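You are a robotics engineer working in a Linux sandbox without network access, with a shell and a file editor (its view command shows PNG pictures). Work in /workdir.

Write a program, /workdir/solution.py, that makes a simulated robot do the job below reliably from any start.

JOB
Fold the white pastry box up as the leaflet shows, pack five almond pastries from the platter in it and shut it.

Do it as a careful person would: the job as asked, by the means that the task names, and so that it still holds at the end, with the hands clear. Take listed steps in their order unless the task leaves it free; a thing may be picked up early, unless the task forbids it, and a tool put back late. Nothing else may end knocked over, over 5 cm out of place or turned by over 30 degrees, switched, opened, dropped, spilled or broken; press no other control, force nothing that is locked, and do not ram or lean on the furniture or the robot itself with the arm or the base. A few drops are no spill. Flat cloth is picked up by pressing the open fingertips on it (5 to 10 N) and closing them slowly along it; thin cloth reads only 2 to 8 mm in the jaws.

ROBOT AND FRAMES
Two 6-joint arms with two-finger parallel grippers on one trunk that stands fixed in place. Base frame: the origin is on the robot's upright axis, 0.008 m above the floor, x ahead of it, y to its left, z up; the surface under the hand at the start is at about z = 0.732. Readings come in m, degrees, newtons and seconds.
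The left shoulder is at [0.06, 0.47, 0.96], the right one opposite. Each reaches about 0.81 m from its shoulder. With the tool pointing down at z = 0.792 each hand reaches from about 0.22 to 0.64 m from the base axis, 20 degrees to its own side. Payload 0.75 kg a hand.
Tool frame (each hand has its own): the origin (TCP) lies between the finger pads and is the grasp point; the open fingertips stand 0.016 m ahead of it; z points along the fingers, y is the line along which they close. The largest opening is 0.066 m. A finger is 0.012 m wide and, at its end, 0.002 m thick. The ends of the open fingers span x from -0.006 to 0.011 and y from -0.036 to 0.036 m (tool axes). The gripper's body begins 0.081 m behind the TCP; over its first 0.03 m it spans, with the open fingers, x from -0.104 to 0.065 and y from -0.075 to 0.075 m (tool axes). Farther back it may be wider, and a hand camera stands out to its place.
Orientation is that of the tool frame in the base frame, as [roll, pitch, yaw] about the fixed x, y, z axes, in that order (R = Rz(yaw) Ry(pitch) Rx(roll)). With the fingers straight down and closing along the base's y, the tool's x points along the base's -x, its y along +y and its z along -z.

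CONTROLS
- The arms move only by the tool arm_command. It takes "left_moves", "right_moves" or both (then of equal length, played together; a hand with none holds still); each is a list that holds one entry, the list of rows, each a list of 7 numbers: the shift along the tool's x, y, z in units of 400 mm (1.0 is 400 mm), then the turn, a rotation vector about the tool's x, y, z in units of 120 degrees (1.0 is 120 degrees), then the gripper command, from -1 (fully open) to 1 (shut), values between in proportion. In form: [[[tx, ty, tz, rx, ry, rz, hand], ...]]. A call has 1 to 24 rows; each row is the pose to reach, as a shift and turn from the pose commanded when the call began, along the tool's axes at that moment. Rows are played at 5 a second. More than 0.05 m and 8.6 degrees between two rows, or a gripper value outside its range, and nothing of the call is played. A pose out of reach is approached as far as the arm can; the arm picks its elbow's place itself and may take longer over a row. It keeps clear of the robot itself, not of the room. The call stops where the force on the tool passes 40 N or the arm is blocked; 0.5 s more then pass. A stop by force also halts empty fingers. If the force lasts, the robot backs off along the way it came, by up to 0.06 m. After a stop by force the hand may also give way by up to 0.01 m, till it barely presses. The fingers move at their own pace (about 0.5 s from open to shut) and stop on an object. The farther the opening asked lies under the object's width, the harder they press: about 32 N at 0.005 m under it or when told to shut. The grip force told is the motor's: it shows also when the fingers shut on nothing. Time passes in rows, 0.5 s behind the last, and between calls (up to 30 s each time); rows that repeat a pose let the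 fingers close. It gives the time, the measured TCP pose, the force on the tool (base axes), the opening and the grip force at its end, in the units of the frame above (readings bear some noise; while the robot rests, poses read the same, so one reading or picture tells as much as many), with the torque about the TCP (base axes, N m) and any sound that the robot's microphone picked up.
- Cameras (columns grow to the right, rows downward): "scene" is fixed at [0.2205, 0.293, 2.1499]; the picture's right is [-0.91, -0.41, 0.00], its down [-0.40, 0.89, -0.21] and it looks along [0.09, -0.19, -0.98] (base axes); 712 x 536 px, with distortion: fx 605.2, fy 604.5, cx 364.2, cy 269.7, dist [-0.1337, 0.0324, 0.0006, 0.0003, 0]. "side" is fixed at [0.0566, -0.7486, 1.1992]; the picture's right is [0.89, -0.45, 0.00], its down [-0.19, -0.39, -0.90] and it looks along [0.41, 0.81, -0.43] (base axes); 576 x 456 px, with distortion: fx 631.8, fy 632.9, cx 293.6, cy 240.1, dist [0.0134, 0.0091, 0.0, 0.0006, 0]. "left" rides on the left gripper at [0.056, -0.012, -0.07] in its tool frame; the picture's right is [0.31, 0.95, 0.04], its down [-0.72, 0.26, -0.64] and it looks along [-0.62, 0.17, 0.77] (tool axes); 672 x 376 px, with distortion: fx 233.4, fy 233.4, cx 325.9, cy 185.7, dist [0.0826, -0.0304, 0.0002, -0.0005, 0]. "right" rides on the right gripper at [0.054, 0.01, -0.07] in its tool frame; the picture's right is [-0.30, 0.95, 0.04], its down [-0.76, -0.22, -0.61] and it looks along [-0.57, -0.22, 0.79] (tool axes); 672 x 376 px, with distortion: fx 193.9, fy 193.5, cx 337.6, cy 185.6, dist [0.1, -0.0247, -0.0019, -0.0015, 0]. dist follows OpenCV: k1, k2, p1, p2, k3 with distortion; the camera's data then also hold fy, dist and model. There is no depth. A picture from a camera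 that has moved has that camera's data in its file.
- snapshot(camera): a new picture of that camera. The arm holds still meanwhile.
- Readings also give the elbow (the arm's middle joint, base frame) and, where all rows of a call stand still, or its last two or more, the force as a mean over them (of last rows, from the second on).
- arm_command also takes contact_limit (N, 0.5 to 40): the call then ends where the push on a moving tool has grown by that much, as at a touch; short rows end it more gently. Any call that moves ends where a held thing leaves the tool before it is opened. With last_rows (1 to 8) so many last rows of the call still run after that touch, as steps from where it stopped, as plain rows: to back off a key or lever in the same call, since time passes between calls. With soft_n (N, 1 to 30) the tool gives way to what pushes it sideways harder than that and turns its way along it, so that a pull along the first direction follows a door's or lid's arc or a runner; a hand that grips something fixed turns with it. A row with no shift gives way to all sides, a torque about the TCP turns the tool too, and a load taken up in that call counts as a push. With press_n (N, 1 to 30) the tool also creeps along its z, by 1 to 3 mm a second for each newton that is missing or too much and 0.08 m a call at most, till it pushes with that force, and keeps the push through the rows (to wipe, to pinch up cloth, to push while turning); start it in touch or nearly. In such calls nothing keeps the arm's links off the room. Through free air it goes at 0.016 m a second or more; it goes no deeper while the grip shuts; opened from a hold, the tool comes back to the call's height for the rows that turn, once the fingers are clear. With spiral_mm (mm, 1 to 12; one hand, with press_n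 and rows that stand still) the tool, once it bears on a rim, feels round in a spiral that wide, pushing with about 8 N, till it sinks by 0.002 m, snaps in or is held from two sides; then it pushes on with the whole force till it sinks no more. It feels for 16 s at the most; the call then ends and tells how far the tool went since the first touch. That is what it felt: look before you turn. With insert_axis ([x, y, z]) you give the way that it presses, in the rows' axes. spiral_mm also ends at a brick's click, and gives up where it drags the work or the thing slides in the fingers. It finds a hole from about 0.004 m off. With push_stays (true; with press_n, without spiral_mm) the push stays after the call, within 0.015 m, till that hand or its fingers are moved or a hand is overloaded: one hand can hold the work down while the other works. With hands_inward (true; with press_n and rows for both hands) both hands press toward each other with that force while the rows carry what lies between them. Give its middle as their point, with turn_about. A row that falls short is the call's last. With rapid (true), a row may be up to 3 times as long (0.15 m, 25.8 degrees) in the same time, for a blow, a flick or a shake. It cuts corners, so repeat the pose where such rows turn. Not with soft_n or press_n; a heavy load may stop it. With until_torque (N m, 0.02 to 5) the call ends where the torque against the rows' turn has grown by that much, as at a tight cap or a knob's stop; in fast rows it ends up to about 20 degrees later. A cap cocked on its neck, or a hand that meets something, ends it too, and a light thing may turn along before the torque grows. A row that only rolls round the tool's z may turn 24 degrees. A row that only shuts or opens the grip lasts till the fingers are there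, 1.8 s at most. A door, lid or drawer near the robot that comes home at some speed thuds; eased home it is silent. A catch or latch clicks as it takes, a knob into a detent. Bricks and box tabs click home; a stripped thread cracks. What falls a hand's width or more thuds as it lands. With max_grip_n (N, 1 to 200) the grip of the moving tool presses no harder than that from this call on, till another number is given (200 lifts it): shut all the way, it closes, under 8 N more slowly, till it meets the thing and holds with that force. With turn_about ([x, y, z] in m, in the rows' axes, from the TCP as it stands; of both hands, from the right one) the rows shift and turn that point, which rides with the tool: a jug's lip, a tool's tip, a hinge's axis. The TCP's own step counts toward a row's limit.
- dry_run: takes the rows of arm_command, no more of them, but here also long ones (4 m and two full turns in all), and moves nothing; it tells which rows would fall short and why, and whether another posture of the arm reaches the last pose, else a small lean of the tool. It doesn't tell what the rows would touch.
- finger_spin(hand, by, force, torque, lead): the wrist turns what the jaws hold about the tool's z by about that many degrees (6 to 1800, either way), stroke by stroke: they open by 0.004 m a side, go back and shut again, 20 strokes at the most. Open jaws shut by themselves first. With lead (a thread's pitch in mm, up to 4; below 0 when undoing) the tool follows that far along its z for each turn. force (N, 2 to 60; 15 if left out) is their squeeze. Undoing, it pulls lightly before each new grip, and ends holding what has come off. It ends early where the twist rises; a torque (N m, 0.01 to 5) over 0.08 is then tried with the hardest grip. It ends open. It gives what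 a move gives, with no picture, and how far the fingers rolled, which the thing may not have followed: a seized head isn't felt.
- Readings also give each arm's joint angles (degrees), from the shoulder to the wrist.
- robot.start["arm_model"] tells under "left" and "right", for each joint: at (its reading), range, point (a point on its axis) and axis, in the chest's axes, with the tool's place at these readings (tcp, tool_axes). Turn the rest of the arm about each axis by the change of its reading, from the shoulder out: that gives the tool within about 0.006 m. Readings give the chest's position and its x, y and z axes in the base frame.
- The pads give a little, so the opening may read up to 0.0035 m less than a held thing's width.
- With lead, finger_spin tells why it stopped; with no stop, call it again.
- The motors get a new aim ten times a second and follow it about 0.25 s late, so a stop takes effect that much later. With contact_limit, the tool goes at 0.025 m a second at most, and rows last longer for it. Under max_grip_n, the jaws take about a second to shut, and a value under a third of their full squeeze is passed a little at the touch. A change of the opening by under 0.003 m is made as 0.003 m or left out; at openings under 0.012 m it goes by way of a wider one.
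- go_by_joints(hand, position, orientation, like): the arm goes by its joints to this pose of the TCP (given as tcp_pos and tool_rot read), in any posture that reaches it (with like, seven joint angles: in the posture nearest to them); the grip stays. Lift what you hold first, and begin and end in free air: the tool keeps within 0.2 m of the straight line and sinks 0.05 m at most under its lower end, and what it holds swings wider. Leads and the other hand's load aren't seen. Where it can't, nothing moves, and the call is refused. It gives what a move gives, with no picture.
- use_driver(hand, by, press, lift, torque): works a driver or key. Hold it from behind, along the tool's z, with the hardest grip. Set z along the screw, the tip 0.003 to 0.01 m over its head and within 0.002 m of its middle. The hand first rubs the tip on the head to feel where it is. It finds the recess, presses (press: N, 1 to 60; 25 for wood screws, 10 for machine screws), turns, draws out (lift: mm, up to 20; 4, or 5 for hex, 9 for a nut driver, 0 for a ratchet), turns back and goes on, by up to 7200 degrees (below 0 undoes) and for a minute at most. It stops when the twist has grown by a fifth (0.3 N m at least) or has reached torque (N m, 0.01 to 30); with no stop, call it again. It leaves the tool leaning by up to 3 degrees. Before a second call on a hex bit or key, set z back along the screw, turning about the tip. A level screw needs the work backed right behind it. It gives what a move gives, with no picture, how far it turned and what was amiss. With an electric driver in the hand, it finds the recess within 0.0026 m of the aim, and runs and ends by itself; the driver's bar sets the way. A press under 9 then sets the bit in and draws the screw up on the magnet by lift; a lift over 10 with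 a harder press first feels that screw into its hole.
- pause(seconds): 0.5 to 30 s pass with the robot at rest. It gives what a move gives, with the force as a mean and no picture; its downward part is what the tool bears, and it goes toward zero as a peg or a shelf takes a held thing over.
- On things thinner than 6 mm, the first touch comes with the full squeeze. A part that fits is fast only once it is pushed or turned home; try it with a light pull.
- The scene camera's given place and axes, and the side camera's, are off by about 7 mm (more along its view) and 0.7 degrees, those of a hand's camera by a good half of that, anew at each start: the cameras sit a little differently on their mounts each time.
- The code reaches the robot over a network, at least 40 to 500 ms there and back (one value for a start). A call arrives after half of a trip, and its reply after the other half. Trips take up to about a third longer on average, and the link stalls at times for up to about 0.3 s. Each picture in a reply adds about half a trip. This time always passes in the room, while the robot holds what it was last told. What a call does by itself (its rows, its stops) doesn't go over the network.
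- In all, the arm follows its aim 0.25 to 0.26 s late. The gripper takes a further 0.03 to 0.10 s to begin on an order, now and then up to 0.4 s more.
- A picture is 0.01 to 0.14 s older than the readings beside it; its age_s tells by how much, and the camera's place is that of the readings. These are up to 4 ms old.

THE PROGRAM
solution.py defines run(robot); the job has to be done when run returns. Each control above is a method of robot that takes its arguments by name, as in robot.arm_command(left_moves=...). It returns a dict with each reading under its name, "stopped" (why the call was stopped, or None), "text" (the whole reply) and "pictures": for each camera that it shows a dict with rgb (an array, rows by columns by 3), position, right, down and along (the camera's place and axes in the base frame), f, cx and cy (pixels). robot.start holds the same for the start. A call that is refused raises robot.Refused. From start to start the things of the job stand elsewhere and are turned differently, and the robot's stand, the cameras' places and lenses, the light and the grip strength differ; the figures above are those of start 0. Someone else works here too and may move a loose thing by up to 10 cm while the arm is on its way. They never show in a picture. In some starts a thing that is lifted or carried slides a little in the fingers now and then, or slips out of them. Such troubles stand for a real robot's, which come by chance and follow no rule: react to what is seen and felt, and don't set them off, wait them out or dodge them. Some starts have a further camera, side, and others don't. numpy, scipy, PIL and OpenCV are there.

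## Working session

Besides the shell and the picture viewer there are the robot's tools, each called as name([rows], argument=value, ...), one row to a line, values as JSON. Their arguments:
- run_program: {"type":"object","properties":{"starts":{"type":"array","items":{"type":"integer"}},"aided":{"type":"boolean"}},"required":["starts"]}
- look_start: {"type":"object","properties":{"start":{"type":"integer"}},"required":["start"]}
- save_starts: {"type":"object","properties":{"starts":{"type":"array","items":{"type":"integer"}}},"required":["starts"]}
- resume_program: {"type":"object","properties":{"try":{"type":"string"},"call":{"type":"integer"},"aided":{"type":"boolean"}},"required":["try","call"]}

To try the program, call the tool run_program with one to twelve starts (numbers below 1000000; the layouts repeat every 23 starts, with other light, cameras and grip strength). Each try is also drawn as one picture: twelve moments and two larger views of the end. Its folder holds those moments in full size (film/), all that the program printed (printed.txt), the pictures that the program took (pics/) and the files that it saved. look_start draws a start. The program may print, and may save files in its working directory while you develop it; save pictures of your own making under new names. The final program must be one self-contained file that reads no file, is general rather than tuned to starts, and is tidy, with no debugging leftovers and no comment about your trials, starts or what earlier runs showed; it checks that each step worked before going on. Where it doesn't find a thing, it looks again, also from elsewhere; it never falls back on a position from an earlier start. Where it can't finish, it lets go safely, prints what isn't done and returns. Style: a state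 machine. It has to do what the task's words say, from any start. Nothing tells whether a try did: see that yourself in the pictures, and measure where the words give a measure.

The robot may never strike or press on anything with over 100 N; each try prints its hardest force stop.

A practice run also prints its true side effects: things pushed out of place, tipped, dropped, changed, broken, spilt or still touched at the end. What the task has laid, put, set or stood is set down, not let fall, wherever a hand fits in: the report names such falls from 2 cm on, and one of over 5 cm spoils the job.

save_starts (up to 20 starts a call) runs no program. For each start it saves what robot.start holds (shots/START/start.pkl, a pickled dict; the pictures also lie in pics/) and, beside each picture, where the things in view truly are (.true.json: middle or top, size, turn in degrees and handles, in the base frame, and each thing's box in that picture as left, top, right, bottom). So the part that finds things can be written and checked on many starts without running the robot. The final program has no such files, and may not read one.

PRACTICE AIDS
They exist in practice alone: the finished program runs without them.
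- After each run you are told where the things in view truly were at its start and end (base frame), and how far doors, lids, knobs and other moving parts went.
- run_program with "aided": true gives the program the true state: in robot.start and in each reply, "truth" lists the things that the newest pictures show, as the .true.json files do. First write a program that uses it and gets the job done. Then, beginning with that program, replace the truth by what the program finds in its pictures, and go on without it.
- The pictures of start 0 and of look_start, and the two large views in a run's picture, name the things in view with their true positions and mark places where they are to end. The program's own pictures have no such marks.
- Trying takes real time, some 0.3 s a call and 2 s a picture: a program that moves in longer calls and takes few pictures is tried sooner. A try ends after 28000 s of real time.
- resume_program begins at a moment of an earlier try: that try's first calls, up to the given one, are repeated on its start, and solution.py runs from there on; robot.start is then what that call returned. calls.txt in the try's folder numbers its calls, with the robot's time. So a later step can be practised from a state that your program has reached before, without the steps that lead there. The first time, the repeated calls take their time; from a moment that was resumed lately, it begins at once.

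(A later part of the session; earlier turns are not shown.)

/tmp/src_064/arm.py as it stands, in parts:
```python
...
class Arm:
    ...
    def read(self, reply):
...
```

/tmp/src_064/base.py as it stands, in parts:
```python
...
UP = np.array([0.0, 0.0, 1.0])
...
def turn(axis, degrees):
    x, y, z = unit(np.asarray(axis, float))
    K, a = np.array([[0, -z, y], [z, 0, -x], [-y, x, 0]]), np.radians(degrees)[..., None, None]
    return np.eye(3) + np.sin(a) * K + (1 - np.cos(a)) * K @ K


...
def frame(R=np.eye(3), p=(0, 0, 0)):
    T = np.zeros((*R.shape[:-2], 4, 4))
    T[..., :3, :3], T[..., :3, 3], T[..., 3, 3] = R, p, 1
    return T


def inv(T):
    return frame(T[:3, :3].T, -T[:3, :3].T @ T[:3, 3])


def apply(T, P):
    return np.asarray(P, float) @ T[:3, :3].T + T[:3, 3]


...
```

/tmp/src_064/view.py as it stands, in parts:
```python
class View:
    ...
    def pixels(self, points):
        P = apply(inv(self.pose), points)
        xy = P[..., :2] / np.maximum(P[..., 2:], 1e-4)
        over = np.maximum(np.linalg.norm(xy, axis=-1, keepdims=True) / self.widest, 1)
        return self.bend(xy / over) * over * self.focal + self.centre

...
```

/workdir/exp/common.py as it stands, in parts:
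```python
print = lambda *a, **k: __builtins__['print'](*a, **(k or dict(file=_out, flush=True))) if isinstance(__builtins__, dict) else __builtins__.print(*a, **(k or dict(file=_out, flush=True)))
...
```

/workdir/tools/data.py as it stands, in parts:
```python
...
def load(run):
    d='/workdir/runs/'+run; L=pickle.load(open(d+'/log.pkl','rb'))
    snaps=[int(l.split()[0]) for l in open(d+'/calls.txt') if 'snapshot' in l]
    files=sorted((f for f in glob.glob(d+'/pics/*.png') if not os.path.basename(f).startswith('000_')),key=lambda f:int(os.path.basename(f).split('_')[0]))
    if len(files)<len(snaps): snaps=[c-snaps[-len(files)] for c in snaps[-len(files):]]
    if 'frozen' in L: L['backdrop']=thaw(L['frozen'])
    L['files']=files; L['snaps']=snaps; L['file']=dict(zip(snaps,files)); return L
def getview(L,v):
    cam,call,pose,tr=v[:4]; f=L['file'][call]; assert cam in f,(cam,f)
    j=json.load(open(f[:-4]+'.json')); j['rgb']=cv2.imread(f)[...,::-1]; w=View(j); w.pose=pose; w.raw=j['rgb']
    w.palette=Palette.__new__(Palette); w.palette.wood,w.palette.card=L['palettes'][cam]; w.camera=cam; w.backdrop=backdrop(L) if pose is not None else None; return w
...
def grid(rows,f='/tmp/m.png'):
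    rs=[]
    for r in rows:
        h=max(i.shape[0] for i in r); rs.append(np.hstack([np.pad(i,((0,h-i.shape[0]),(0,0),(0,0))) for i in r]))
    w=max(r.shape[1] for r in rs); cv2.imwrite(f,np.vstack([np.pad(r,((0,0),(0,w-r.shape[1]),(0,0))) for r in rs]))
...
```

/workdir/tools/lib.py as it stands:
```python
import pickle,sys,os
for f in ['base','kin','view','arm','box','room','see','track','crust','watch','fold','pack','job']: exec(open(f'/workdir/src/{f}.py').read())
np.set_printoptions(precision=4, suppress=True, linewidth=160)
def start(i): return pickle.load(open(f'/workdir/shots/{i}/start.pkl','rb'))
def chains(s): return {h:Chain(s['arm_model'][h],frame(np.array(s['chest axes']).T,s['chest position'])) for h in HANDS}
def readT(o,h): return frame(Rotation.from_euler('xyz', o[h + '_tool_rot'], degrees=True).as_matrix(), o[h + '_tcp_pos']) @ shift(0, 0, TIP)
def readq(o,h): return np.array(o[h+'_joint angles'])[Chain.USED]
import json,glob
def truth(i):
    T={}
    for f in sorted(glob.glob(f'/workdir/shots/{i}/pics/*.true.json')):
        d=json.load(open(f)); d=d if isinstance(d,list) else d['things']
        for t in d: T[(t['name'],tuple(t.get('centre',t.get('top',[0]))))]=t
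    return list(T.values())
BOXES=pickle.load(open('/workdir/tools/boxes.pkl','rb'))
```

```bash
cd /workdir; cat src/arm.py; cat src/dev.py | sed -n 25,58p
```

```text
class Trouble(Exception):
    """A step did not work out."""


class Arm:
    """One arm: its calibration, its last command, its last reading, and the postures that the robot has barred."""

    STIFFNESS = vec(3.0, 4.0, 3.5, 2.0, 2.5, 0.5)
    HAND = vec([3, 3, -8, 8], [3, -3, -8, 8], [1, 9, -34, 14], [1, -9, -34, 14], [0, 13, -66, 21], [0, -13, -66, 21],
               [0, -57, -114, 28], [0, -25, -117, 30], [0, 25, -117, 30], [0, 57, -114, 28], [55, 0, -94, 22],
               [-86, 0, -128, 33], [-48, 0, -138, 22], [0, 0, -150, 36], [0, 0, -190, 32]) / 1000

    def __init__(self, name, start):
        self.name = name
        self.chain = Chain(start["arm_model"][name], frame(np.array(start["chest axes"]).T, start["chest position"]))
        self.offset, self.grasp, self.barred = np.zeros(6), np.eye(4), []
        self.read(start)
        self.mount = self.told_mount = inv(self.chain.forward(self.q)) @ View(start["pictures"][name]).pose
        self.aim_gap = self.gap
        self.assume(self.q)

    def read(self, reply):
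        R = Rotation.from_euler("xyz", reply[self.name + "_tool_rot"], degrees=True).as_matrix()
        angles = np.array(reply[self.name + "_joint angles"])[Chain.USED]
        q = self.chain.inverse(frame(R, reply[self.name + "_tcp_pos"]) @ shift(0, 0, TIP), angles)
        self.q = angles if q is None or np.abs(q - angles).max() > 1.5 else q
        self.gap = reply[self.name + "_finger_gap"]
        self.grip = reply[self.name + "_finger_force"]
        self.force = np.array(reply[self.name + "_ft_force"])

    def assume(self, q):
        """Take q as what the motors are now told."""
        self.told, self.wanted = q.copy(), self.q.copy()
        self.slack, self.trim = np.full(6, 0.5), np.zeros(6)
        self.aim, self.aim_push = self.tips, np.zeros(3)

    @property
    def pose(self):
        return self.chain.forward(self.q + self.offset)

    @property
    def tips(self):
        """The frame that the steps are planned in: between the fingertips, y closing, z going in."""
        return self.pose @ inv(self.grasp)

    def tcp(self, q):
        """The tool's pose as the robot itself reckons it."""
        return self.chain.forward(q) @ shift(0, 0, -TIP)

    def angles(self, T):
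        q = self.chain.inverse(T)
        return None if q is None else q - self.offset

    def margin(self, q):
        """Degrees to the nearest joint limit or to a stretched elbow or wrist; negative out of reach."""
        if q is None:
            return -90.0
        return min((q - self.chain.range[:, 0]).min(), (self.chain.range[:, 1] - q).min(), q[4] - 8, q[2] - 22)

    def is_barred(self, postures):
        return any((np.abs(postures - q).max(1) < 5).any() for q in self.barred)

    def balls(self, q, gap):
        """Balls (x, y, z, radius) that fill out the fingers (the first six), the hand and the forearm."""
        links = self.chain.links(np.asarray(q) + self.offset)
        hand = self.HAND + np.outer([1, -1] * 3 + [0] * (len(self.HAND) - 6), (0, gap / 2, 0, 0))
        parts = ((links[5] @ self.chain.home, hand),
                 (links[2], np.c_[np.linspace(self.chain.points[2], self.chain.points[4], 6), [0.045] * 6]))
        centres = np.concatenate([P[:, :3] @ T[..., :3, :3].swapaxes(-1, -2) + T[..., None, :3, 3] for T, P in parts], -2)
        radii = np.concatenate([P[:, 3:] for _, P in parts])
        return np.concatenate([centres, np.broadcast_to(radii, (*centres.shape[:-1], 1))], -1)

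    def lag(self, q):
        """How far friction leaves each joint off its command, going up and going down."""
        shoulder, elbow = self.chain.weight(q)
        return (vec(-0.15, 0.2, 0.25 * elbow - 0.85, -0.3, -0.3, -0.3),
                vec(0.15, 0.25 * shoulder + 0.55, 0.3 * elbow - 0.1, 0.3, 0.3, 0.3))

    def command(self, T, push):
        """Motor angles that bring the tool to T with the given push, allowing for friction."""
        q = self.angles(T @ self.grasp)
        if self.margin(q) < -4 or np.abs(q - self.wanted).max() > 90:
            self.assume(self.told)
            raise Trouble(f"a pose is out of the {self.name} arm's reach")
        self.slack = np.clip(self.slack - (q - self.wanted) / 0.12, 0, 1)
        rising, falling = self.lag(q)
        self.wanted, self.aim, self.aim_push = q, T, push
        load = self.chain.jacobian(q)[:3].T @ push / self.STIFFNESS
        slack = 0.5 + (self.slack - 0.5) * np.interp(-push[2], (0, 10), (1.0, 0.45))
        q = q - rising - slack * (falling - rising) + load + self.trim
        return np.clip(q, self.chain.range[:, 0] + 0.5, self.chain.range[:, 1] - 0.5)


class Path:
    """Steps (pose, finger gap, push) for one arm, five a second."""

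    def __init__(self, arm):
        self.arm, self.steps = arm, []

    @property
    def end(self):
        return self.steps[-1] if self.steps else (self.arm.aim, self.arm.aim_gap, self.arm.aim_push)

    def to(self, T=None, gap=None, push=None, step=0.035, degrees=7.0, rows=1):
        A, gap0, push0 = self.end
        T, gap = A if T is None else T, gap0 if gap is None else gap
        push = push0 if push is None else np.asarray(push, float) * np.ones(3)
        rows = int(np.ceil(max(rows, np.linalg.norm(T[:3, 3] - A[:3, 3]) / step,
                               np.linalg.norm(rotvec(A[:3, :3].T @ T[:3, :3])) / degrees)))
        for t in np.arange(1, rows + 1) / rows:
            self.steps.append((blend(A, T, t), gap0 + t * (gap - gap0), push0 + t * (push - push0)))
        return self


class Rig:
    """Both arms and the cameras."""

    def __init__(self, robot):
        self.robot = robot
        self.left, self.right = self.arms = [Arm(name, robot.start) for name in HANDS]
        self.heard = ""

    def take(self, reply):
        for arm in self.arms:
            arm.read(reply)
        self.heard += " ".join(line for line in reply["text"].split("\n") if line.startswith("heard"))
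        return reply

    def rows(self, arm, goals):
        """Rows that take the arm through these motor angles and finger gaps."""
        home, rows = inv(arm.tcp(arm.told)), []
        for goal in goals:
            D = home @ arm.tcp(goal[:6])
            rows.append([*(D[:3, 3] / 0.4).tolist(), *(rotvec(D[:3, :3]) / 120).tolist(),
                         float(np.clip(1 - 2 * goal[6] / OPEN, -1, 1))])
        arm.told, arm.aim_gap = goals[-1, :6], goals[-1, 6]
        return [rows]

    def filled(self, arms, goals):
        """The goals, with more between those that are over a row apart."""
        out = [np.array([np.r_[arm.told, arm.aim_gap] for arm in arms])]
        for goal in goals:
            steps = [amounts(inv(arm.tcp(a[:6])) @ arm.tcp(b[:6])) for arm, a, b in zip(arms, out[-1], goal)]
            parts = max(max(np.linalg.norm(step[:3]) / 7.8, np.linalg.norm(step[3:]) / 46) for step in steps)
            out.extend(np.linspace(out[-1], goal, int(parts) + 2)[1:])
        return np.array(out[1:])

    def play(self, *paths, **options):
        """Play the paths together, and go on where what is between the fingers gives way."""
        arms, count = [path.arm for path in paths], max(len(path.steps) for path in paths)
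        steps = zip(*(path.steps + [path.end] * (count - len(path.steps)) for path in paths))
        goals = np.array([[np.r_[arm.command(T, push), gap] for arm, (T, gap, push) in zip(arms, step)] for step in steps])
        while len(goals):
            goals, done = self.filled(arms, goals), 24
            moves = {arm.name + "_moves": self.rows(arm, goals[:done, k]) for k, arm in enumerate(arms)}
            try:
                reply = self.take(self.robot.arm_command(**moves, **options))
                amiss = "an arm fell short of its aim" if "out of reach" in reply["text"] else reply["stopped"]
            except self.robot.Refused as refusal:
                amiss = str(refusal)
            if amiss and "left the tool" in amiss:
                row = re.search(r"in row (\d+)", amiss)
                done = int(row.group(1)) if row else done
                for arm in arms:
                    arm.told = arm.q
            elif amiss:
                for arm in arms:
                    arm.assume(arm.q)
                    arm.barred += [arm.q] * ("fell short" in amiss)
                raise Trouble(amiss)
            goals = goals[done:]

    def jump(self, arm, q, halvings=2):
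        """Go straight to these joint angles, which also makes the command known exactly."""
        told = q - np.where(q > arm.q, *arm.lag(q))
        tcp = arm.tcp(told)
        try:
            reply = self.take(self.robot.go_by_joints(
                hand=arm.name, position=tcp[:3, 3].tolist(), like=np.insert(told, 2, 0).tolist(),
                orientation=Rotation.from_matrix(tcp[:3, :3]).as_euler("xyz", degrees=True).tolist()))
        except self.robot.Refused as refusal:
            arm.barred.append(q)
            if not halvings:
                raise Trouble(str(refusal))
            for part in ((arm.q + q) / 2, q):
                self.jump(arm, part, halvings - 1)
            arm.barred.pop()
            return
        arm.assume(arm.q if reply["stopped"] else told)
        if reply["stopped"]:
            raise Trouble(str(reply["stopped"]))
            extra = [l for l in o['text'].split('\n') if l and not l.startswith(('stops so', 'time_s', 'left_', 'right_', 'chest', 'left joints', 'right joints'))]
            if extra and name != 'snapshot': P('   !', s.n, *extra)
            return o
        return f
    def box(s):
        t = s.T['']; yaw = t['yaw']
        if 'left side' in s.now and 'right side' in s.now:
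            d = np.array(s.now['right side']['pivot']) - s.now['left side']['pivot']; yaw = np.degrees(np.arctan2(d[1], d[0]))
        return frame(turn(UP, yaw), t['centre'])
    def angles(s):
        last = s.__dict__.setdefault('last', {}); new = {k: t['now'] for k, t in sorted(s.T.items()) if abs(t.get('now', 0) - last.get(k, 0)) > 1.4}; last.update(new)
        return ' '.join(f"{''.join(w[0] for w in k.split())}={a:.0f}" for k, a in new.items())
    def say(s, tag, B, *arms):
        b = s.T.get(''); bs = f"B{I(s.box()[:3,3]*1000)} {b['yaw']:.0f}/{b['tilt']}" if b else ''
        P(f'{s.n:3d} {tag}', *[f"{a.name[0]}{I((inv(B)@a.tips)[:3,3]*1000)} e{I(B[:3,:3].T@(a.tips[:3,3]-a.aim[:3,3])*1000)} F{I(a.force)} g{a.gap*1000:.0f}/{a.grip:.0f}" for a in arms],
          bs * (bs != s.__dict__.get('bs')), s.angles()); s.bs = bs

def D6(x): return frame(Rotation.from_rotvec(x[:3], degrees=True).as_matrix(), np.array(x[3:]) / 1000)

NAMES = {'front wall': 'front', 'wall top': 'rim', 'inner wall': 'inner', 'back wall': 'back', 'lid': 'lid', 'lid flap': 'flap'}
for _a, _b in (('left', 'near'), ('right', 'far')):
    for _c, _d in (('side', 'side'), ('front ear', 'front ear'), ('back ear', 'back ear'), ('lid wing', 'wing')): NAMES[f'{_a} {_c}'] = f'{_b} {_d}'
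def true_box(s, z=None):
    box = Box(s.box(), {NAMES[k]: t['now'] for k, t in s.T.items() if k in NAMES})
    A = [(apply(inv(box.pose), box.crease(NAMES[k])[:3, 3]), t['pivot']) for k, t in s.now.items() if k in NAMES] + [(np.zeros(3), s.T['']['centre'])]
    if len(A) > 3:
        a, b = (np.array([complex(*x[i][:2]) for x in A]) for i in (0, 1))
        r = ((b - b.mean()) * (a - a.mean()).conj()).sum(); r /= abs(r); c = b.mean() - r * a.mean()
        box.pose = frame(turn(UP, np.degrees(np.angle(r))), (c.real, c.imag, box.pose[2, 3]))
    if z and s.T['']['centre'][2] > z + .006:
        a, b = (np.array([x[i] for x in A]) for i in (0, 1)); R = Rotation.align_vectors(b - b.mean(0), a - a.mean(0))[0].as_matrix()
        box.pose = frame(R, b.mean(0) - R @ a.mean(0))
    elif z: box.pose[2, 3] = z
    return box
```

```bash
cd /workdir; cat tools/show.py; cat src/see.py | sed -n 1,75p; OMP_NUM_THREADS=1 python3 tools/show.py 064_2 681,690 1
```

```text
"""show.py RUN CALL [scale]: overlay fit (red) / truth (green) of the look at CALL -> /tmp/m.png"""
exec(open('/workdir/tools/data.py').read())
run=sys.argv[1].replace('_','_start'); L=load(run); rows=[]
for c in sys.argv[2].split(','):
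    e=[e for e in L['log'] if e['kind']=='track' and e['call']<=int(c)][-1]; fit=Box(*e['fit']); tr=Box(*e.get('box',e['fit']))
    print(e['call'],{short(n):round(a) for n,a in fit.angles.items() if abs(a)>3})
    rows.append([overlay(Evidence(getview(L,v),[fit]),[tr,fit],float(sys.argv[3]) if len(sys.argv)>3 else 1) for v in e['views']])
grid(rows)


def hidden(points, eye, balls):
    """Which points the balls hide from the eye."""
    rays, centres = points - eye, balls[:, :3] - eye
    nearest = rays[:, None] * np.clip(rays @ centres.T / (rays ** 2).sum(1)[:, None], 0, 1)[..., None]
    return (np.linalg.norm(nearest - centres, axis=2) < balls[:, 3]).any(1)


def around(view, box, margin, cell):
    """A map of the table under and round the box."""
    pose = frame(tool_axes(UP, np.cross(UP, box.pose[:3, 0])), box.pose[:3, 3])
    rim = apply(inv(pose), box.rim())[:, :2]
    return Map(view, pose, rim.min(0) - margin, rim.max(0) + margin, cell)


def search_box(view, box, reach, yaws):
    """The box shifted and turned on the table to where it covers the most card and the least wood."""
    chart, options = around(view, box, reach + 0.05, 0.005), []
    evidence = np.dstack([chart.card * chart.plain * ramp(chart.bright, 0.3, 0.6) - chart.wood, chart.wood])
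    for yaw in yaws:
        turned = Box(about(box.pose[:3, 3], UP, yaw) @ box.pose, box.angles)
        stencil = (chart.draw(turned.drawing(view.pose[:3, 3])) > 0).astype(np.float32)
        score, move = chart.match(evidence, np.dstack([stencil - cv2.blur(stencil, (9, 9)), -0.25 * stencil]), reach)
        options.append((score, move @ turned.pose))
    return Box(max(options, key=lambda option: option[0])[1], box.angles)


def edge_marks(box, eye, along=0.0):
    return np.vstack([apply(T, PANELS[name].marks + along * PANELS[name].ways) for name, T in box.faces(eye).items()])


def outline(view, box):
    """Which edge marks lie on the box's outline in this view, their pixels, their outward normals, and whether wood lies round them."""
    eye, chart = view.pose[:3, 3], around(view, box, 0.08, 0.002)
    image, marks, ahead = chart.draw(box.drawing(eye)), edge_marks(box, eye), edge_marks(box, eye, 1e-4)
    labels = np.concatenate([[k] * len(panel.marks) for k, panel in enumerate(PANELS.values(), 1)])

    def across(a, b):
        return (b - a)[:, ::-1] * (1, -1) / (np.linalg.norm(b - a, axis=1, keepdims=True) + 1e-12)

    cells, pixels = chart.cells(marks), view.pixels(marks)
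    normals = across(cells, chart.cells(ahead))
    seen = {k: sample(image, cells + k * normals, cv2.INTER_NEAREST) for k in (-4, -2, 2, 4)}
    side = sum(s * ((seen[2 * s] == 0) & (seen[4 * s] == 0) & (seen[-2 * s] == labels)) for s in (-1, 1))
    keep = np.flatnonzero((side != 0) & view.inside(pixels))
    clear = sample(cv2.erode(chart.plain.astype(np.uint8), np.ones((21, 21))), cells[keep], cv2.INTER_NEAREST) > 0
    return keep, pixels[keep], -(side[:, None] * across(pixels, view.pixels(ahead)))[keep], clear


def find_edges(view, box, radius):
    """Seek the card's edge within `radius` pixels of the outline: marks, pixels found, normals, and marks in plain view."""
    keep, pixels, normals, clear = outline(view, box)
    steps = np.arange(-radius - 3, radius + 3.01, 0.25)
    rgb = view.colours(pixels[:, None] + normals[:, None] * steps[:, None])
    white, bright = view.palette.white(rgb), view.palette.bright(rgb)
    wood = (view.palette.grey(rgb) < 0.45) & (bright > 0.22)
    drop, steps = (white[:, 8:-16] - white[:, 16:-8]) * wood[:, 24:], steps[12:-12]
    peak = drop.max(1, keepdims=True)
    weights = np.maximum(drop - 0.6 * peak, 0) * (np.abs(steps - steps[drop.argmax(1), None]) < 2)
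    offsets, found = weights @ steps / (weights.sum(1) + 1e-9), peak[:, 0] > 0.15
    plain = wood[:, len(steps) // 2 + 24] | clear & (bright[:, len(steps) // 2:][:, :25].min(1) > 0.5)
    return keep[found], (pixels + normals * offsets[:, None])[found], normals[found], plain.sum()


def refit(misfit, x, spread, wide, narrow):
    """One least-squares step, x being about 0 within `spread`, that ever more plays down misfits over `narrow`."""
    errors, step = misfit(x), 0 * x
    J = np.column_stack([(misfit(x + 0.01 * e) - errors) / 0.01 for e in np.eye(len(x))])
    for scale in np.geomspace(wide, narrow, 10):
        weighted, prior = J.T / (1 + ((errors + J @ step) / scale) ** 2), (scale / 2 / spread) ** 2
        step = -np.linalg.solve(weighted @ J + np.diag(prior), weighted @ errors + prior * x)
    return x + step, weighted @ J


681 {'front': 90, 'rim': 90, 'inner': 90, 'back': 90, 'lid': 90, 'flap': 46, 'ns': 93, 'nfe': 90, 'nbe': 87, 'nw': 93, 'fs': 90, 'ffe': 90, 'fbe': 87, 'fw': 94}
690 {'front': 90, 'rim': 90, 'inner': 90, 'back': 90, 'lid': 90, 'flap': 46, 'ns': 93, 'nfe': 90, 'nbe': 87, 'nw': 93, 'fs': 90, 'ffe': 90, 'fbe': 87, 'fw': 94}
```

View /tmp/m.png

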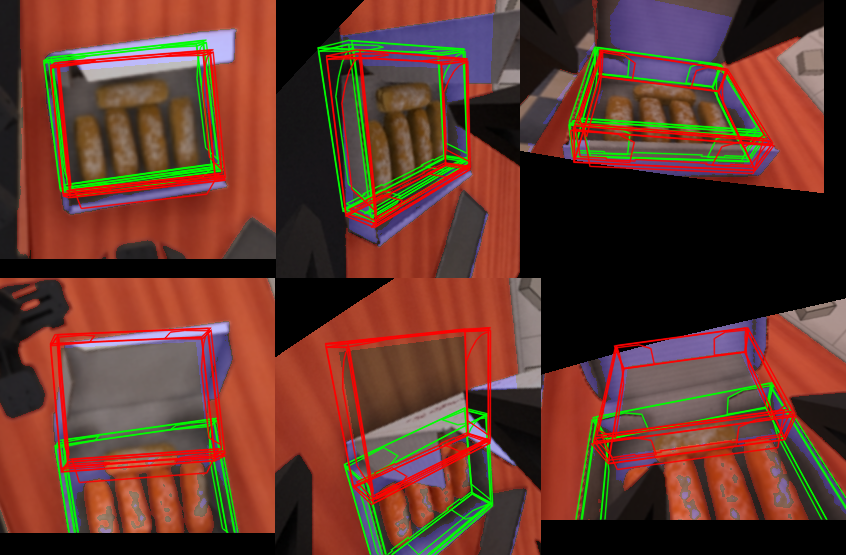

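```bash
cd /workdir; grep -n 'pastries\|hover\|While\|slot\| at \|grip' runs/064_start9/out.txt | cut -c1-200 | sed -n '16,48p'; ls runs/064_start9/pics | tail -3
```

```text
175:596 at r100,-359,5 e-2,-1,0 F-1,-2,7 g50/0  
176:597 grip r100,-358,5 e-2,0,0 F-2,0,7 g29/2  
180:615 pastries 2 18,-17(1,-1/-1) 64,-18(1,0/0) -2,63(0,-1/-1) 22,-417(-1,-2/-2) -68,-495
181:619 slot 3 right gap 0.051 tilt [0. 0.]  
183:619 hover 1 18,-17(1,-1/-1) 64,-18(1,0/0) -2,63(0,-1/-1) 23,-416(-1,-1/-2) -68,-495
184:622 at r22,-417,6 e-2,-1,1 F3,1,4 g50/0  
185:623 grip r21,-418,5 e-2,-1,0 F-3,-1,4 g28/4  
189:647 pastries 3 18,-17(1,-1/-1) 64,-18(1,0/0) -2,63(0,-1/-1) -25,-18(-1,0/1)
190:While packing the pastries: no further pastry is in sight and in reach
192:662 pastries 3 18,-17(1,-1/-1) 64,-18(1,0/0) -2,63(0,-1/-1) -25,-18(-1,0/1)
193:While packing the pastries: no further pastry is in sight and in reach
195:677 pastries 3 18,-17(1,-1/-1) 64,-18(1,0/0) -2,63(0,-1/-1) -25,-18(-1,0/1)
196:While packing the pastries: no further pastry is in sight and in reach
198:692 pastries 3 17,-17(1,-1/-1) 63,-18(1,0/0) -3,63(0,-1/-1) -25,-18(-1,0/1)
199:While packing the pastries: no further pastry is in sight and in reach
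201:707 pastries 3 18,-17(1,-1/-1) 64,-18(1,0/0) -2,63(0,-1/-1) -25,-18(-1,0/1)
202:While packing the pastries: no further pastry is in sight and in reach
204:722 pastries 3 18,-17(1,-1/-1) 64,-18(1,0/0) -2,63(0,-1/-1) -25,-18(-1,0/1)
205:While packing the pastries: no further pastry is in sight and in reach
207:734 pastries 2 17,-18(1,-1/-1) 63,-19(1,0/0) -2,63(0,-1/-1) -25,-18(-1,0/1) -46,-475(2,-16/-1)
208:While packing the pastries: the pastry is not where it was
210:747 pastries 1 18,-17(1,-1/-1) 64,-18(1,0/0) -2,63(0,-1/-1) -25,-18(-1,0/1) -34,-463(-1,-1/-1)
211:751 slot 4 right gap 0.051 tilt [0. 0.]  
213:751 hover 1 18,-17(1,-1/-1) 64,-18(1,0/0) -2,63(0,-1/-1) -25,-18(-1,0/1) -35,-462(-2,-1/-1)
214:754 at r-36,-462,5 e-1,0,0 F2,1,6 g50/0  
215:755 grip r-37,-463,4 e-2,-1,-1 F0,-1,4 g33/4  
217:While packing the pastries: the pastry is not between the fingers
219:766 pastries 1 18,-17(1,-1/-1) 64,-18(1,0/0) -2,63(0,-1/-1) -25,-18(-1,0/1) -36,-463(-1,-3/-2)
220:770 slot 4 right gap 0.051 tilt [0. 0.]  
222:770 hover 1 18,-17(1,-1/-1) 64,-18(1,0/0) -2,63(0,-1/-1) -25,-18(-1,0/1) -36,-462(-2,-2/1)
223:773 at r-37,-463,5 e-1,-1,0 F2,-1,5 g50/0  
224:774 grip r-38,-463,4 e-1,-1,-1 F1,1,4 g31/4  
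226:While packing the pastries: the pastry is not between the fingers
894_left.png
895_right.json
895_right.png
```

```bash
cd /workdir; cat src/room.py
```

```text
def block(pose, low, high):
    return inv(pose), np.asarray(low, float), np.asarray(high, float)


def clearance(balls, blocks):
    """Least distance between balls (x, y, z, radius) and blocks."""
    least = 1.0
    for undo, low, high in blocks:
        P = apply(undo, balls[:, :3])
        out = np.maximum(low - P, P - high)
        least = min(least, (np.linalg.norm(np.maximum(out, 0), axis=1) + np.minimum(out.max(1), 0) - balls[:, 3]).min())
    return least


def grasp(flip, lean):
    """The tool's pose in the frame of a step: turned over or not, and leaning about the closing line."""
    return (shift(0, 0, -0.0049 * abs(sin(lean))) @ frame(turn((0, 1, 0), lean) @ turn(UP, 180 * flip))
            @ shift(-0.0033, 0, 0))


def spaced(frames, density=1):
    """Frames along the way through the given ones, not far apart and not needlessly close."""
    def apart(A, B):
        return density * max(np.linalg.norm(B[:3, 3] - A[:3, 3]) / 0.04, np.linalg.norm(rotvec(A[:3, :3].T @ B[:3, :3])) / 14)

    out = [frames[0]]
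    for B in frames[1:]:
        A, count = out[-1], int(apart(out[-1], B))
        if apart(A, B) > 0.45 or B is frames[-1]:
            out += [blend(A, B, t) for t in np.arange(1, count + 1) / (count + 1)] + [B]
    return out


class Task:
    """The frames that a hand is to go through, led by one that lies `above` the first (a height or a vector).

    The tool may lean by up to `lean`, or by the angles listed there. The hand keeps off the box if that is `solid`.
    Meanwhile the other hand stands at the end of the task `partner`.
    """

    def __init__(self, arm, frames, gap, lean=0, above=0.06, solid=True, partner=None):
        self.arm, self.gap, self.solid, self.partner = arm, gap, solid, partner
        leans = sorted(range(-lean, lean + 1, 10) if np.isscalar(lean) else lean, key=abs)
        self.grasps = [(abs(lean) / 150, grasp(flip, lean)) for lean in leans for flip in (0, 1)]
        self.frames = [shift(above * UP if np.isscalar(above) else above) @ frames[0], *frames]
        self.samples = spaced(self.frames)

    def as_held(self):
        """The task, with the tool held as it is now."""
        self.grasps = [(0, self.arm.grasp)]
        return self


class Cramped(Trouble):
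    """The box has to stand elsewhere for this step; the arguments tell how to drag it there."""


class Stuck(Trouble):
    """There is no place for the box where this step can be done."""


class Mover(Rig):
    """Brings the hands to their work without touching anything on the way."""

    PARK = vec(-65, -10, 100, 0, 90, 0)
    BODY = [block(np.eye(4), (-0.3, -0.63, 0.775), (0.187, 0.63, 0.836))] + [
        block(shift(0.06, y, 0.83), (-0.1, -0.1, 0), (0.135, 0.1, 0.06)) for y in (-0.47, 0.47)]

    def __init__(self, robot):
        super().__init__(robot)
        self.box, self.backdrop, self.table, self.things, self.drags = None, None, 0.74, [], 0
        self.random = np.random.default_rng(0)

    def other(self, arm):
        return self.right if arm is self.left else self.left

    def ease(self, arm, postures, gap, blocks, fingers=False, beside=None):
        """How comfortable a run of postures is: 1 with ample room, below 0 if it can't be done.

        The fingers count against the blocks and the table only if `fingers` is set; `beside` is the other arm.
        """
        postures = np.array(postures)
        if np.abs(np.diff(postures, axis=0)).max(initial=0) > 70:
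            return -9.0
        margin = min(arm.margin(q) for q in postures) / 10
        if margin < 0:
            return margin - 2
        balls = arm.balls(postures, gap)
        body, balls = balls[:, 0 if fingers else 6:].reshape(-1, 4), balls.reshape(-1, 4)
        room = min(clearance(balls, self.BODY + self.things), (body[:, 2] - body[:, 3]).min() - self.table + 0.01,
                   clearance(body, blocks) + 0.01)
        if clearance(balls, self.BODY) < 0.045:
            room = min(room, clearance(arm.balls(postures - arm.offset, gap).reshape(-1, 4), self.BODY) - 0.004)
        if beside is not None:
            apart = np.linalg.norm(balls[:, None, :3] - beside[:, :3], axis=2) - balls[:, 3:] - beside[:, 3]
            room = min(room, apart.min() + 0.005)
        return min(1.0, margin, room / 0.015)

    def choose(self, task, move=np.eye(4), beside=None, least=-99.0):
        """The best way to hold the tool through a task, the box being moved by `move`: (worth, ease, grasp)."""
        arm, best = task.arm, (-99.0, -99.0, None)
        blocks = Box(move @ self.box.pose, self.box.angles).blocks() if task.solid else []
        if task.partner and beside is None:
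            other, G = task.partner.arm, self.choose(task.partner, move)[2]
            if G is None:
                return best
            beside = other.balls(other.angles(move @ task.partner.frames[-1] @ G), task.partner.gap)
        for cost, G in task.grasps:
            if best[0] > 1 - cost:
                break
            postures = list(itertools.takewhile(lambda q: q is not None and arm.margin(q) / 10 > least,
                                                (arm.angles(move @ F @ G) for F in task.samples)))
            if len(postures) == len(task.samples) and not arm.is_barred(postures):
                ease = self.ease(arm, postures, task.gap, blocks, beside=beside)
                worth = ease - cost - abs(postures[0][5] - arm.q[5]) / 4000
                best = max(best, (worth, ease, G), key=lambda option: option[0])
        return best

    def aside(self, arm):
        other = self.other(arm)
        return other.balls(other.q, other.gap)

    def travel(self, arm, goal):
        """Go to these joint angles, by a detour if the straight way is not free."""
        beside, gap, blocks = self.aside(arm), max(arm.gap, arm.aim_gap), self.box.blocks() if self.box else []

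        def raised(q, up, back):
            T = arm.chain.forward(q + arm.offset)
            inward = unit((arm.chain.shoulder - T[:3, 3]) * (1, 1, 0))
            return arm.angles(shift(up * UP + back * inward) @ T)

        def ease(stops):
            if any(q is None for q in stops):
                return -9.0
            way = [q for a, b in zip(stops, stops[1:]) for q in np.linspace(a, b, int(np.abs(b - a).max() / 1.5) + 3)]
            return self.ease(arm, way or stops, gap, blocks, True, beside)

        enough, ways = min(0.9, ease([arm.q]), ease([goal])) - 0.05, []
        for rise in [None] + [(up, back) for up in (0.05, 0.11, 0.18) for back in (0, 0.06)]:
            middle = [raised(q, *rise) for q in (arm.q, goal)] if rise else []
            for stops in [middle[:1], middle[1:], middle][:1 + len(middle)]:
                ways.append((ease([arm.q, *stops, goal]), stops))
                if ways[-1][0] >= enough:
                    break
            if ways[-1][0] >= enough:
                break
        worth, stops = max(ways, key=lambda way: way[0])
        if worth < min(0, enough):
            raise Trouble(f"the {arm.name} arm has no free way")
        for q in stops + [goal]:
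            self.jump(arm, q)

    def park(self, *arms):
        for arm in arms:
            if np.abs(arm.q - self.PARK).max() > 8:
                self.travel(arm, self.PARK)

    def best_place(self, tasks, moving, place, low, high):
        """Search the poses `place(*x)` for one near x = 0 where these tasks are easy: the ease, and the poses that lead there.

        `moving(poses)` is the task that takes the box along.
        """
        here, rim = self.box.pose, apply(inv(self.box.pose), self.box.rim())
        low_points = [apply(inv(here), F[:3, 3]) for task in tasks for F in task.samples if F[2, 3] < self.table + 0.05]
        feet = np.vstack([0.9 * PANELS["floor"].outline, *low_points])

        def spare(pose):
            return clearance(np.pad(apply(pose, rim), ((0, 0), (0, 1))), self.BODY + self.things)

        def way_to(pose):
            ends = [(*T[:2, 3], yaw_of(T)) for T in (here, pose)]
            stops = [*itertools.product(*zip(*ends)), *self.random.normal(np.mean(ends, 0), (0.04, 0.04, 15), (12, 3))]
            detours = [[frame(turn(UP, yaw - yaw_of(T)) @ T[:3, :3], (x, y, T[2, 3])) for T in (here, pose)] for x, y, yaw in stops]
            for way in [[pose]] + [[*detour, pose] for detour in detours]:
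                if all(spare(F) > enough - 0.002 for F in spaced([here, *way], 3)) and self.choose(moving(way), least=0)[1] > 0:
                    return way

        enough, best = min(0.01, spare(here) - 0.001), (-9.0, -9.0, [], 0 * vec(*low))
        for count, scale, unless in ((500, None, 1), (2000, None, -1), (80, 0.15, 1), (60, 0.07, 1), (40, 0.03, 1)):
            xs = self.random.uniform(low, high, (count * (best[0] < unless), len(low)))
            if scale:
                xs = best[3] + self.random.normal(0, scale, xs.shape) * (vec(*high) - low)
            for x in sorted(np.clip(xs, low, high), key=np.linalg.norm):
                cost, ease, pose = np.linalg.norm(x) / 400, 0.8, place(*x)
                if ease - cost < best[0] or not self.backdrop.bears(apply(pose, feet)[:, :2]).all() or spare(pose) < enough:
                    continue
                least = max(-0.7, best[0] + cost)
                for task in tasks:
                    if ease > least:
                        ease = min(ease, self.choose(task, pose @ inv(here), least=least)[1])
                worth = ease - cost - 2 * max(0, 0.3 - ease)
                way = ease > least and worth > best[0] and way_to(pose)
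                if way:
                    best = worth, ease, way, x
        return best[1:3]

    def handles(self):
        """How the left hand might move the box: pinching a side wall or pressing on the floor."""
        box = self.box
        for name in box.standing_sides:
            along = apply(inv(box.crease(name)) @ box.pose, (0, 0.045 if box.angles["back"] < 15 else -0.04, 0))[0]
            yield box.bent({name: 90}).astride(name, 0.032, along), name
        for u in (0, -0.05, 0.05):
            yield straddle(box.pose, (0.02, HALF), 0, 0.06, u), None

    def make_room(self, *tasks):
        """Make sure that the box stands where the hands can do these tasks."""
        def place(x, y, yaw):
            return shift(x / 1000, y / 1000, 0) @ self.box.pose @ frame(turn(UP, yaw / 4))

        def moving(poses):
            frames = [pose @ inv(self.box.pose) @ hold for pose in (self.box.pose, *poses)]
            return Task(self.left, frames, *((0.03, 20, 0.05) if side else (0.06, 30, 0.07)), False)

        now, options = min(self.choose(task)[1] for task in tasks), []
        for hold, side in self.handles() if now < (0.3 if self.drags < 2 else -0.1) else ():
            if self.choose(moving([]))[1] > 0.05 and all(worth < 0.45 for worth, _ in options):
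                least, most = 4 * bool(side) * (vec(-25, 42) - yaw_of(self.box.pose))
                ease, way = self.best_place(tasks, moving, place, (-130, -280, least), (130, 200, most))
                if ease > max(-0.1, now + 0.4 * (now > -0.05)):
                    options.append((ease + 0.15 * bool(side), Cramped(moving(way), side, way[-1])))
        if options:
            raise max(options, key=lambda option: option[0])[1]
        if now < -0.1:
            raise Stuck("there is no room for the hands")

    def approach(self, task, alone=True):
        """Bring the hand to the first frame of the task, held so that it can go through all of them."""
        arm, other = task.arm, self.other(task.arm)
        if alone:
            self.make_room(task)
        if not (task.partner or self.engaged(other)) and self.choose(task, beside=self.aside(arm) + (0, 0, 0, 0.04))[0] < self.choose(task)[0]:
            self.park(other)
        _, ease, G = self.choose(task, beside=self.aside(arm))
        if ease < -0.3:
            raise Trouble(f"the {arm.name} hand has no room")
        self.travel(arm, arm.angles(shift(0.004 * UP) @ task.frames[0] @ G))
        arm.grasp = G
        arm.aim = arm.tips
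        return Path(arm).to(task.frames[0], task.gap).to().to()

    def withdraw(self, arm, gap=None, by=0.06):
        """Let go, take the load off and draw the fingers back."""
        back = unit(UP - arm.pose[:3, 2])
        path = Path(arm).to(gap=gap, push=0, rows=2).to()
        self.play(path.to(shift(0.008 * back) @ arm.aim, rows=2).to(shift(by * back) @ arm.aim, step=0.02))

    def engaged(self, arm):
        """Whether the fingers are at the box or down at the table."""
        fingers = arm.balls(arm.q, arm.gap)[:6]
        return arm.pose[2, 3] < self.table + 0.045 or bool(self.box) and clearance(fingers, self.box.blocks()) < 0.008

    def let_go(self, *arms):
        """Open the hands a little and draw them back from whatever they are at."""
        for arm in arms:
            for by in (0.07, 0.04, 0.02):
                try:
                    if self.engaged(arm):
                        self.play(Path(arm).to(arm.tips, min(OPEN, arm.gap + 0.016), push=0, rows=3), max_grip_n=200)
                        self.withdraw(arm, by=by)
                except Trouble:
                    continue
```

```bash
cd /workdir; sed -n 214,217p runs/064_start9/out.txt | cut -c1-200; cat > /tmp/a.py <<'E'
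exec(open('/workdir/tools/data.py').read())
L=load('064_start9'); ims=[]
for e in L['log']:
    if e['call'] in (647,751,757) and e['kind'] in('pastries','hover','carried'):
        for v in e['views']:
            w=getview(L,v); im=w.raw[...,::-1].copy()
            pose,half=e['platter']; P=apply(pose,[(sx*half[0],sy*half[1],0) for sx,sy in ((1,1),(1,-1),(-1,-1),(-1,1))]); cv2.polylines(im,[w.pixels(P).astype(np.int32)],True,(0,255,0),1)
            if v[0]=='scene': c=w.pixels(pose[None,:3,3])[0].astype(int); im=cv2.resize(im[max(0,c[1]-75):c[1]+75,c[0]-134:c[0]+134],(672,376))
            ims.append(cv2.resize(im,None,fx=.75,fy=.75)); print(e['call'],e['kind'],v[0],[(np.round(t['centre'],3),t['yaw'],t['tilt']) for t in v[3] if t['name']=='almond pastry' and t['centre'][1]<-.2])
grid([ims[:3],ims[3:6]])
E
OMP_NUM_THREADS=1 python3 /tmp/a.py
```

```text
754 at r-36,-462,5 e-1,0,0 F2,1,6 g50/0  
755 grip r-37,-463,4 e-2,-1,-1 F0,-1,4 g33/4  
757 carried r-67,-19,65 e-1,1,-3 F-10,-21,0 g0/4  
While packing the pastries: the pastry is not between the fingers
647 pastries scene [(array([ 0.334, -0.388,  0.763]), -51.0, 0)]
647 pastries right [(array([ 0.334, -0.388,  0.763]), -51.0, 0)]
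647 pastries right [(array([ 0.334, -0.388,  0.763]), -51.0, 0)]
751 hover right [(array([ 0.334, -0.388,  0.763]), -51.0, 0)]
757 carried right [(array([ 0.333, -0.387,  0.763]), -50.0, 0)]
```

View /tmp/m.png

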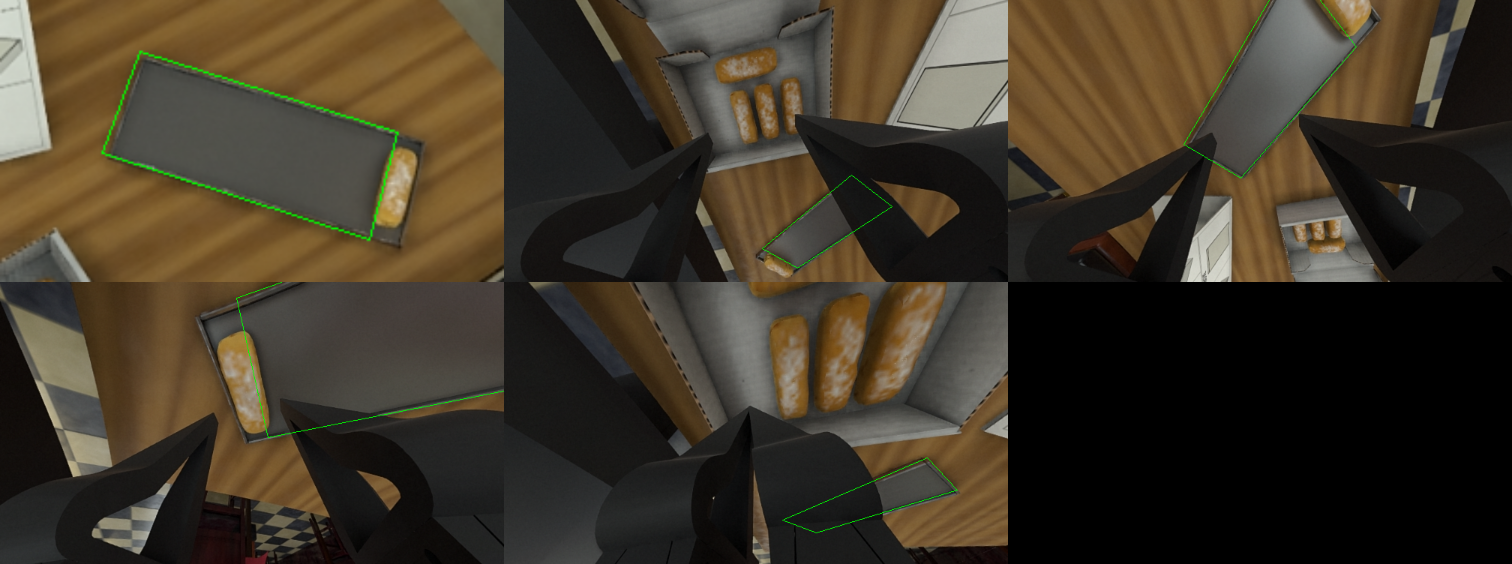

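```bash
cd /workdir; sed -n 76,160p src/see.py; cat > /tmp/a.py <<'E'
exec(open('/workdir/tools/data.py').read())
for i in range(12):
    T=json.load(open(glob.glob(f'/workdir/shots/{i}/pics/*scene.true.json')[0])); T=T if isinstance(T,list) else T.get('things',T)
    p=[t for t in T if 'platter' in t['name']][0]; F=frame(turn(UP,p['yaw']),p['centre'])
    print(i,np.round(np.array(p['size'])*1000),[f"{I}" for I in sorted(tuple(np.round(1000*apply(inv(F),t['centre'])[:2]).astype(int).tolist())+(int((t['yaw']-p['yaw'])%180-90),) for t in T if t['name']=='almond pastry')])
E
OMP_NUM_THREADS=1 python3 /tmp/a.py
```

```text
def align(model, views, spread, radii):
    """Fit the box `model(x)` to the views, x being about 0 within `spread`.

    Gives x, its information matrix, and how many marks fit and are in plain view.
    """
    x = np.zeros(len(spread))
    for radius in radii:
        edges = [find_edges(view, model(x), radius) for view in views]

        def misfit(x):
            box = model(x)
            return np.concatenate([((view.pixels(edge_marks(box, view.pose[:3, 3])[keep]) - found) * normals).sum(1)
                                   for view, (keep, found, normals, _) in zip(views, edges)])

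        x, information = refit(misfit, x, spread / 3, radius, max(0.6, radius / 6))
    return x, information, (np.abs(misfit(x)) < 1).sum(), sum(edge[3] for edge in edges)


def beyond(x, y, half, corner=0.0):
    """How far points lie outside a rectangle with rounded corners."""
    a, b = np.abs(x) - half[0] + corner, np.abs(y) - half[1] + corner
    return np.hypot(np.maximum(a, 0), np.maximum(b, 0)) + np.minimum(np.maximum(a, b), 0) - corner


def contrast(half, corner, inner, outer, part=1.0):
    """A stencil: the mean of a band inside a rectangle's edge less a part of that of a band outside it."""
    def weights(x, y):
        d = beyond(x, y, half, corner)
        inside, outside = ramp(-d, 0, 0.002) * (d > -inner), ramp(d, 0, 0.002) * ramp(outer - d, 0, 0.002)
        return inside / inside.sum() - part * outside / outside.sum()
    return weights


def find_platter(view, table):
    """The platter's frame and half size, or None."""
    chart = Map(view, shift(0, 0, table + 0.006), (0.15, -0.6), (0.85, 0.3), 0.003)
    plain, options = 1 - ramp(chart.tan, 0.2, 0.8) - chart.card * ramp(chart.bright, 0.6, 0.8) / 2, []
    for half in np.outer((0.94, 0.97, 1, 1.03, 1.06), (0.166, 0.074)):
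        options.append((*chart.find(plain, contrast(half, 0, 0.015, 0.012), 0.21, range(0, 180, 2)), half))
    score, pose, half = max(options, key=lambda option: option[0])
    return (pose, half) if score > 0.3 else None


def find_leaflet(view, box):
    """The leaflet, which stands leaning back, as a list of one block or none."""
    chart = Map(view, shift(0, 0, box.pose[2, 3]), (0.3, -0.45), (0.85, 0.9), 0.003)
    taken = ndimage.binary_dilation(chart.draw(box.drawing(view.pose[:3, 3])), iterations=2)
    parts, count = ndimage.label(ndimage.binary_opening((chart.card > 0.6) & (chart.bright > 0.6) & ~taken, iterations=2))
    sizes = np.bincount(parts.ravel(), minlength=2)[1:]
    if sizes.max() < 500:
        return []
    sheet = ndimage.binary_fill_holes(parts == 1 + sizes.argmax())
    edge, options = chart.points[sheet & ~ndimage.binary_erosion(sheet)], []
    for yaw in range(-50, 51):
        P = edge @ turn(UP, yaw)
        options.append((P[P[:, 0] < P[:, 0].min() + 0.008], yaw))
    foot, yaw = max(options, key=lambda option: len(option[0]))
    pose = frame(turn(UP, yaw)) @ shift(foot[:, 0].min(), 0, foot[0, 2]) @ frame(turn((0, 1, 0), 25))
    return [block(pose, (0, foot[:, 1].min() - 0.005, 0), (0.3, foot[:, 1].max() + 0.005, 0.3))]


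class Backdrop:
    """The table's top. Where bare wood lies behind the box, whatever is white must be the box."""

    def __init__(self, view, blank, things):
        self.chart, self.things = Map(view, shift(0, 0, blank.pose[2, 3]), (0.1, -0.7), (1.0, 1.0), 0.004), things
        shade = self.chart.rgb / view.palette.wood
        parts, _ = ndimage.label(ndimage.binary_opening((np.ptp(shade, axis=-1) < 0.16 * shade[..., 0]) & (shade[..., 0] > 0.6), iterations=3))
        sizes = np.bincount(parts.ravel(), minlength=2)[1:]
        wood = np.argwhere(np.isin(parts, 1 + np.flatnonzero(sizes >= 0.08 * sizes.max())))[:, ::-1]
        hull = cv2.convexHull(np.vstack([wood, self.chart.cells(blank.rim())]).astype(np.int32))
        self.top = cv2.fillConvexPoly(np.zeros(parts.shape, np.uint8), hull, 1)

    def bears(self, points):
        """Which of these (x, y) lie on the table."""
        return sample(self.top, (points - self.chart.low) / self.chart.cell) > 0

    def __call__(self, chart):
        plain = self.bears(chart.onto(self.chart.pose))
        for undo, low, high in self.things:
            axes = [0, 1, 2] if undo[2, 2] > 0.99 else [1, 2, 0]
            at = chart.onto(inv(undo) @ frame(np.eye(3)[:, axes]))
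            plain &= ((at < low[axes[:2]] - 0.004) | (at > high[axes[:2]] + 0.004)).any(-1)
        return plain
0 [153. 340.   9.] ['(-13, 9, 80)', '(-10, 74, 60)', '(7, -56, 78)', '(16, 118, 69)', '(21, -136, -83)']Traceback (most recent call last):
  File "/tmp/a.py", line 4, in <module>
    p=[t for t in T if 'platter' in t['name']][0]; F=frame(turn(UP,p['yaw']),p['centre'])
      ~~~~~~~~~~~~~~~~~~~~~~~~~~~~~~~~~~~~~~~~^^^
IndexError: list index out of range
```

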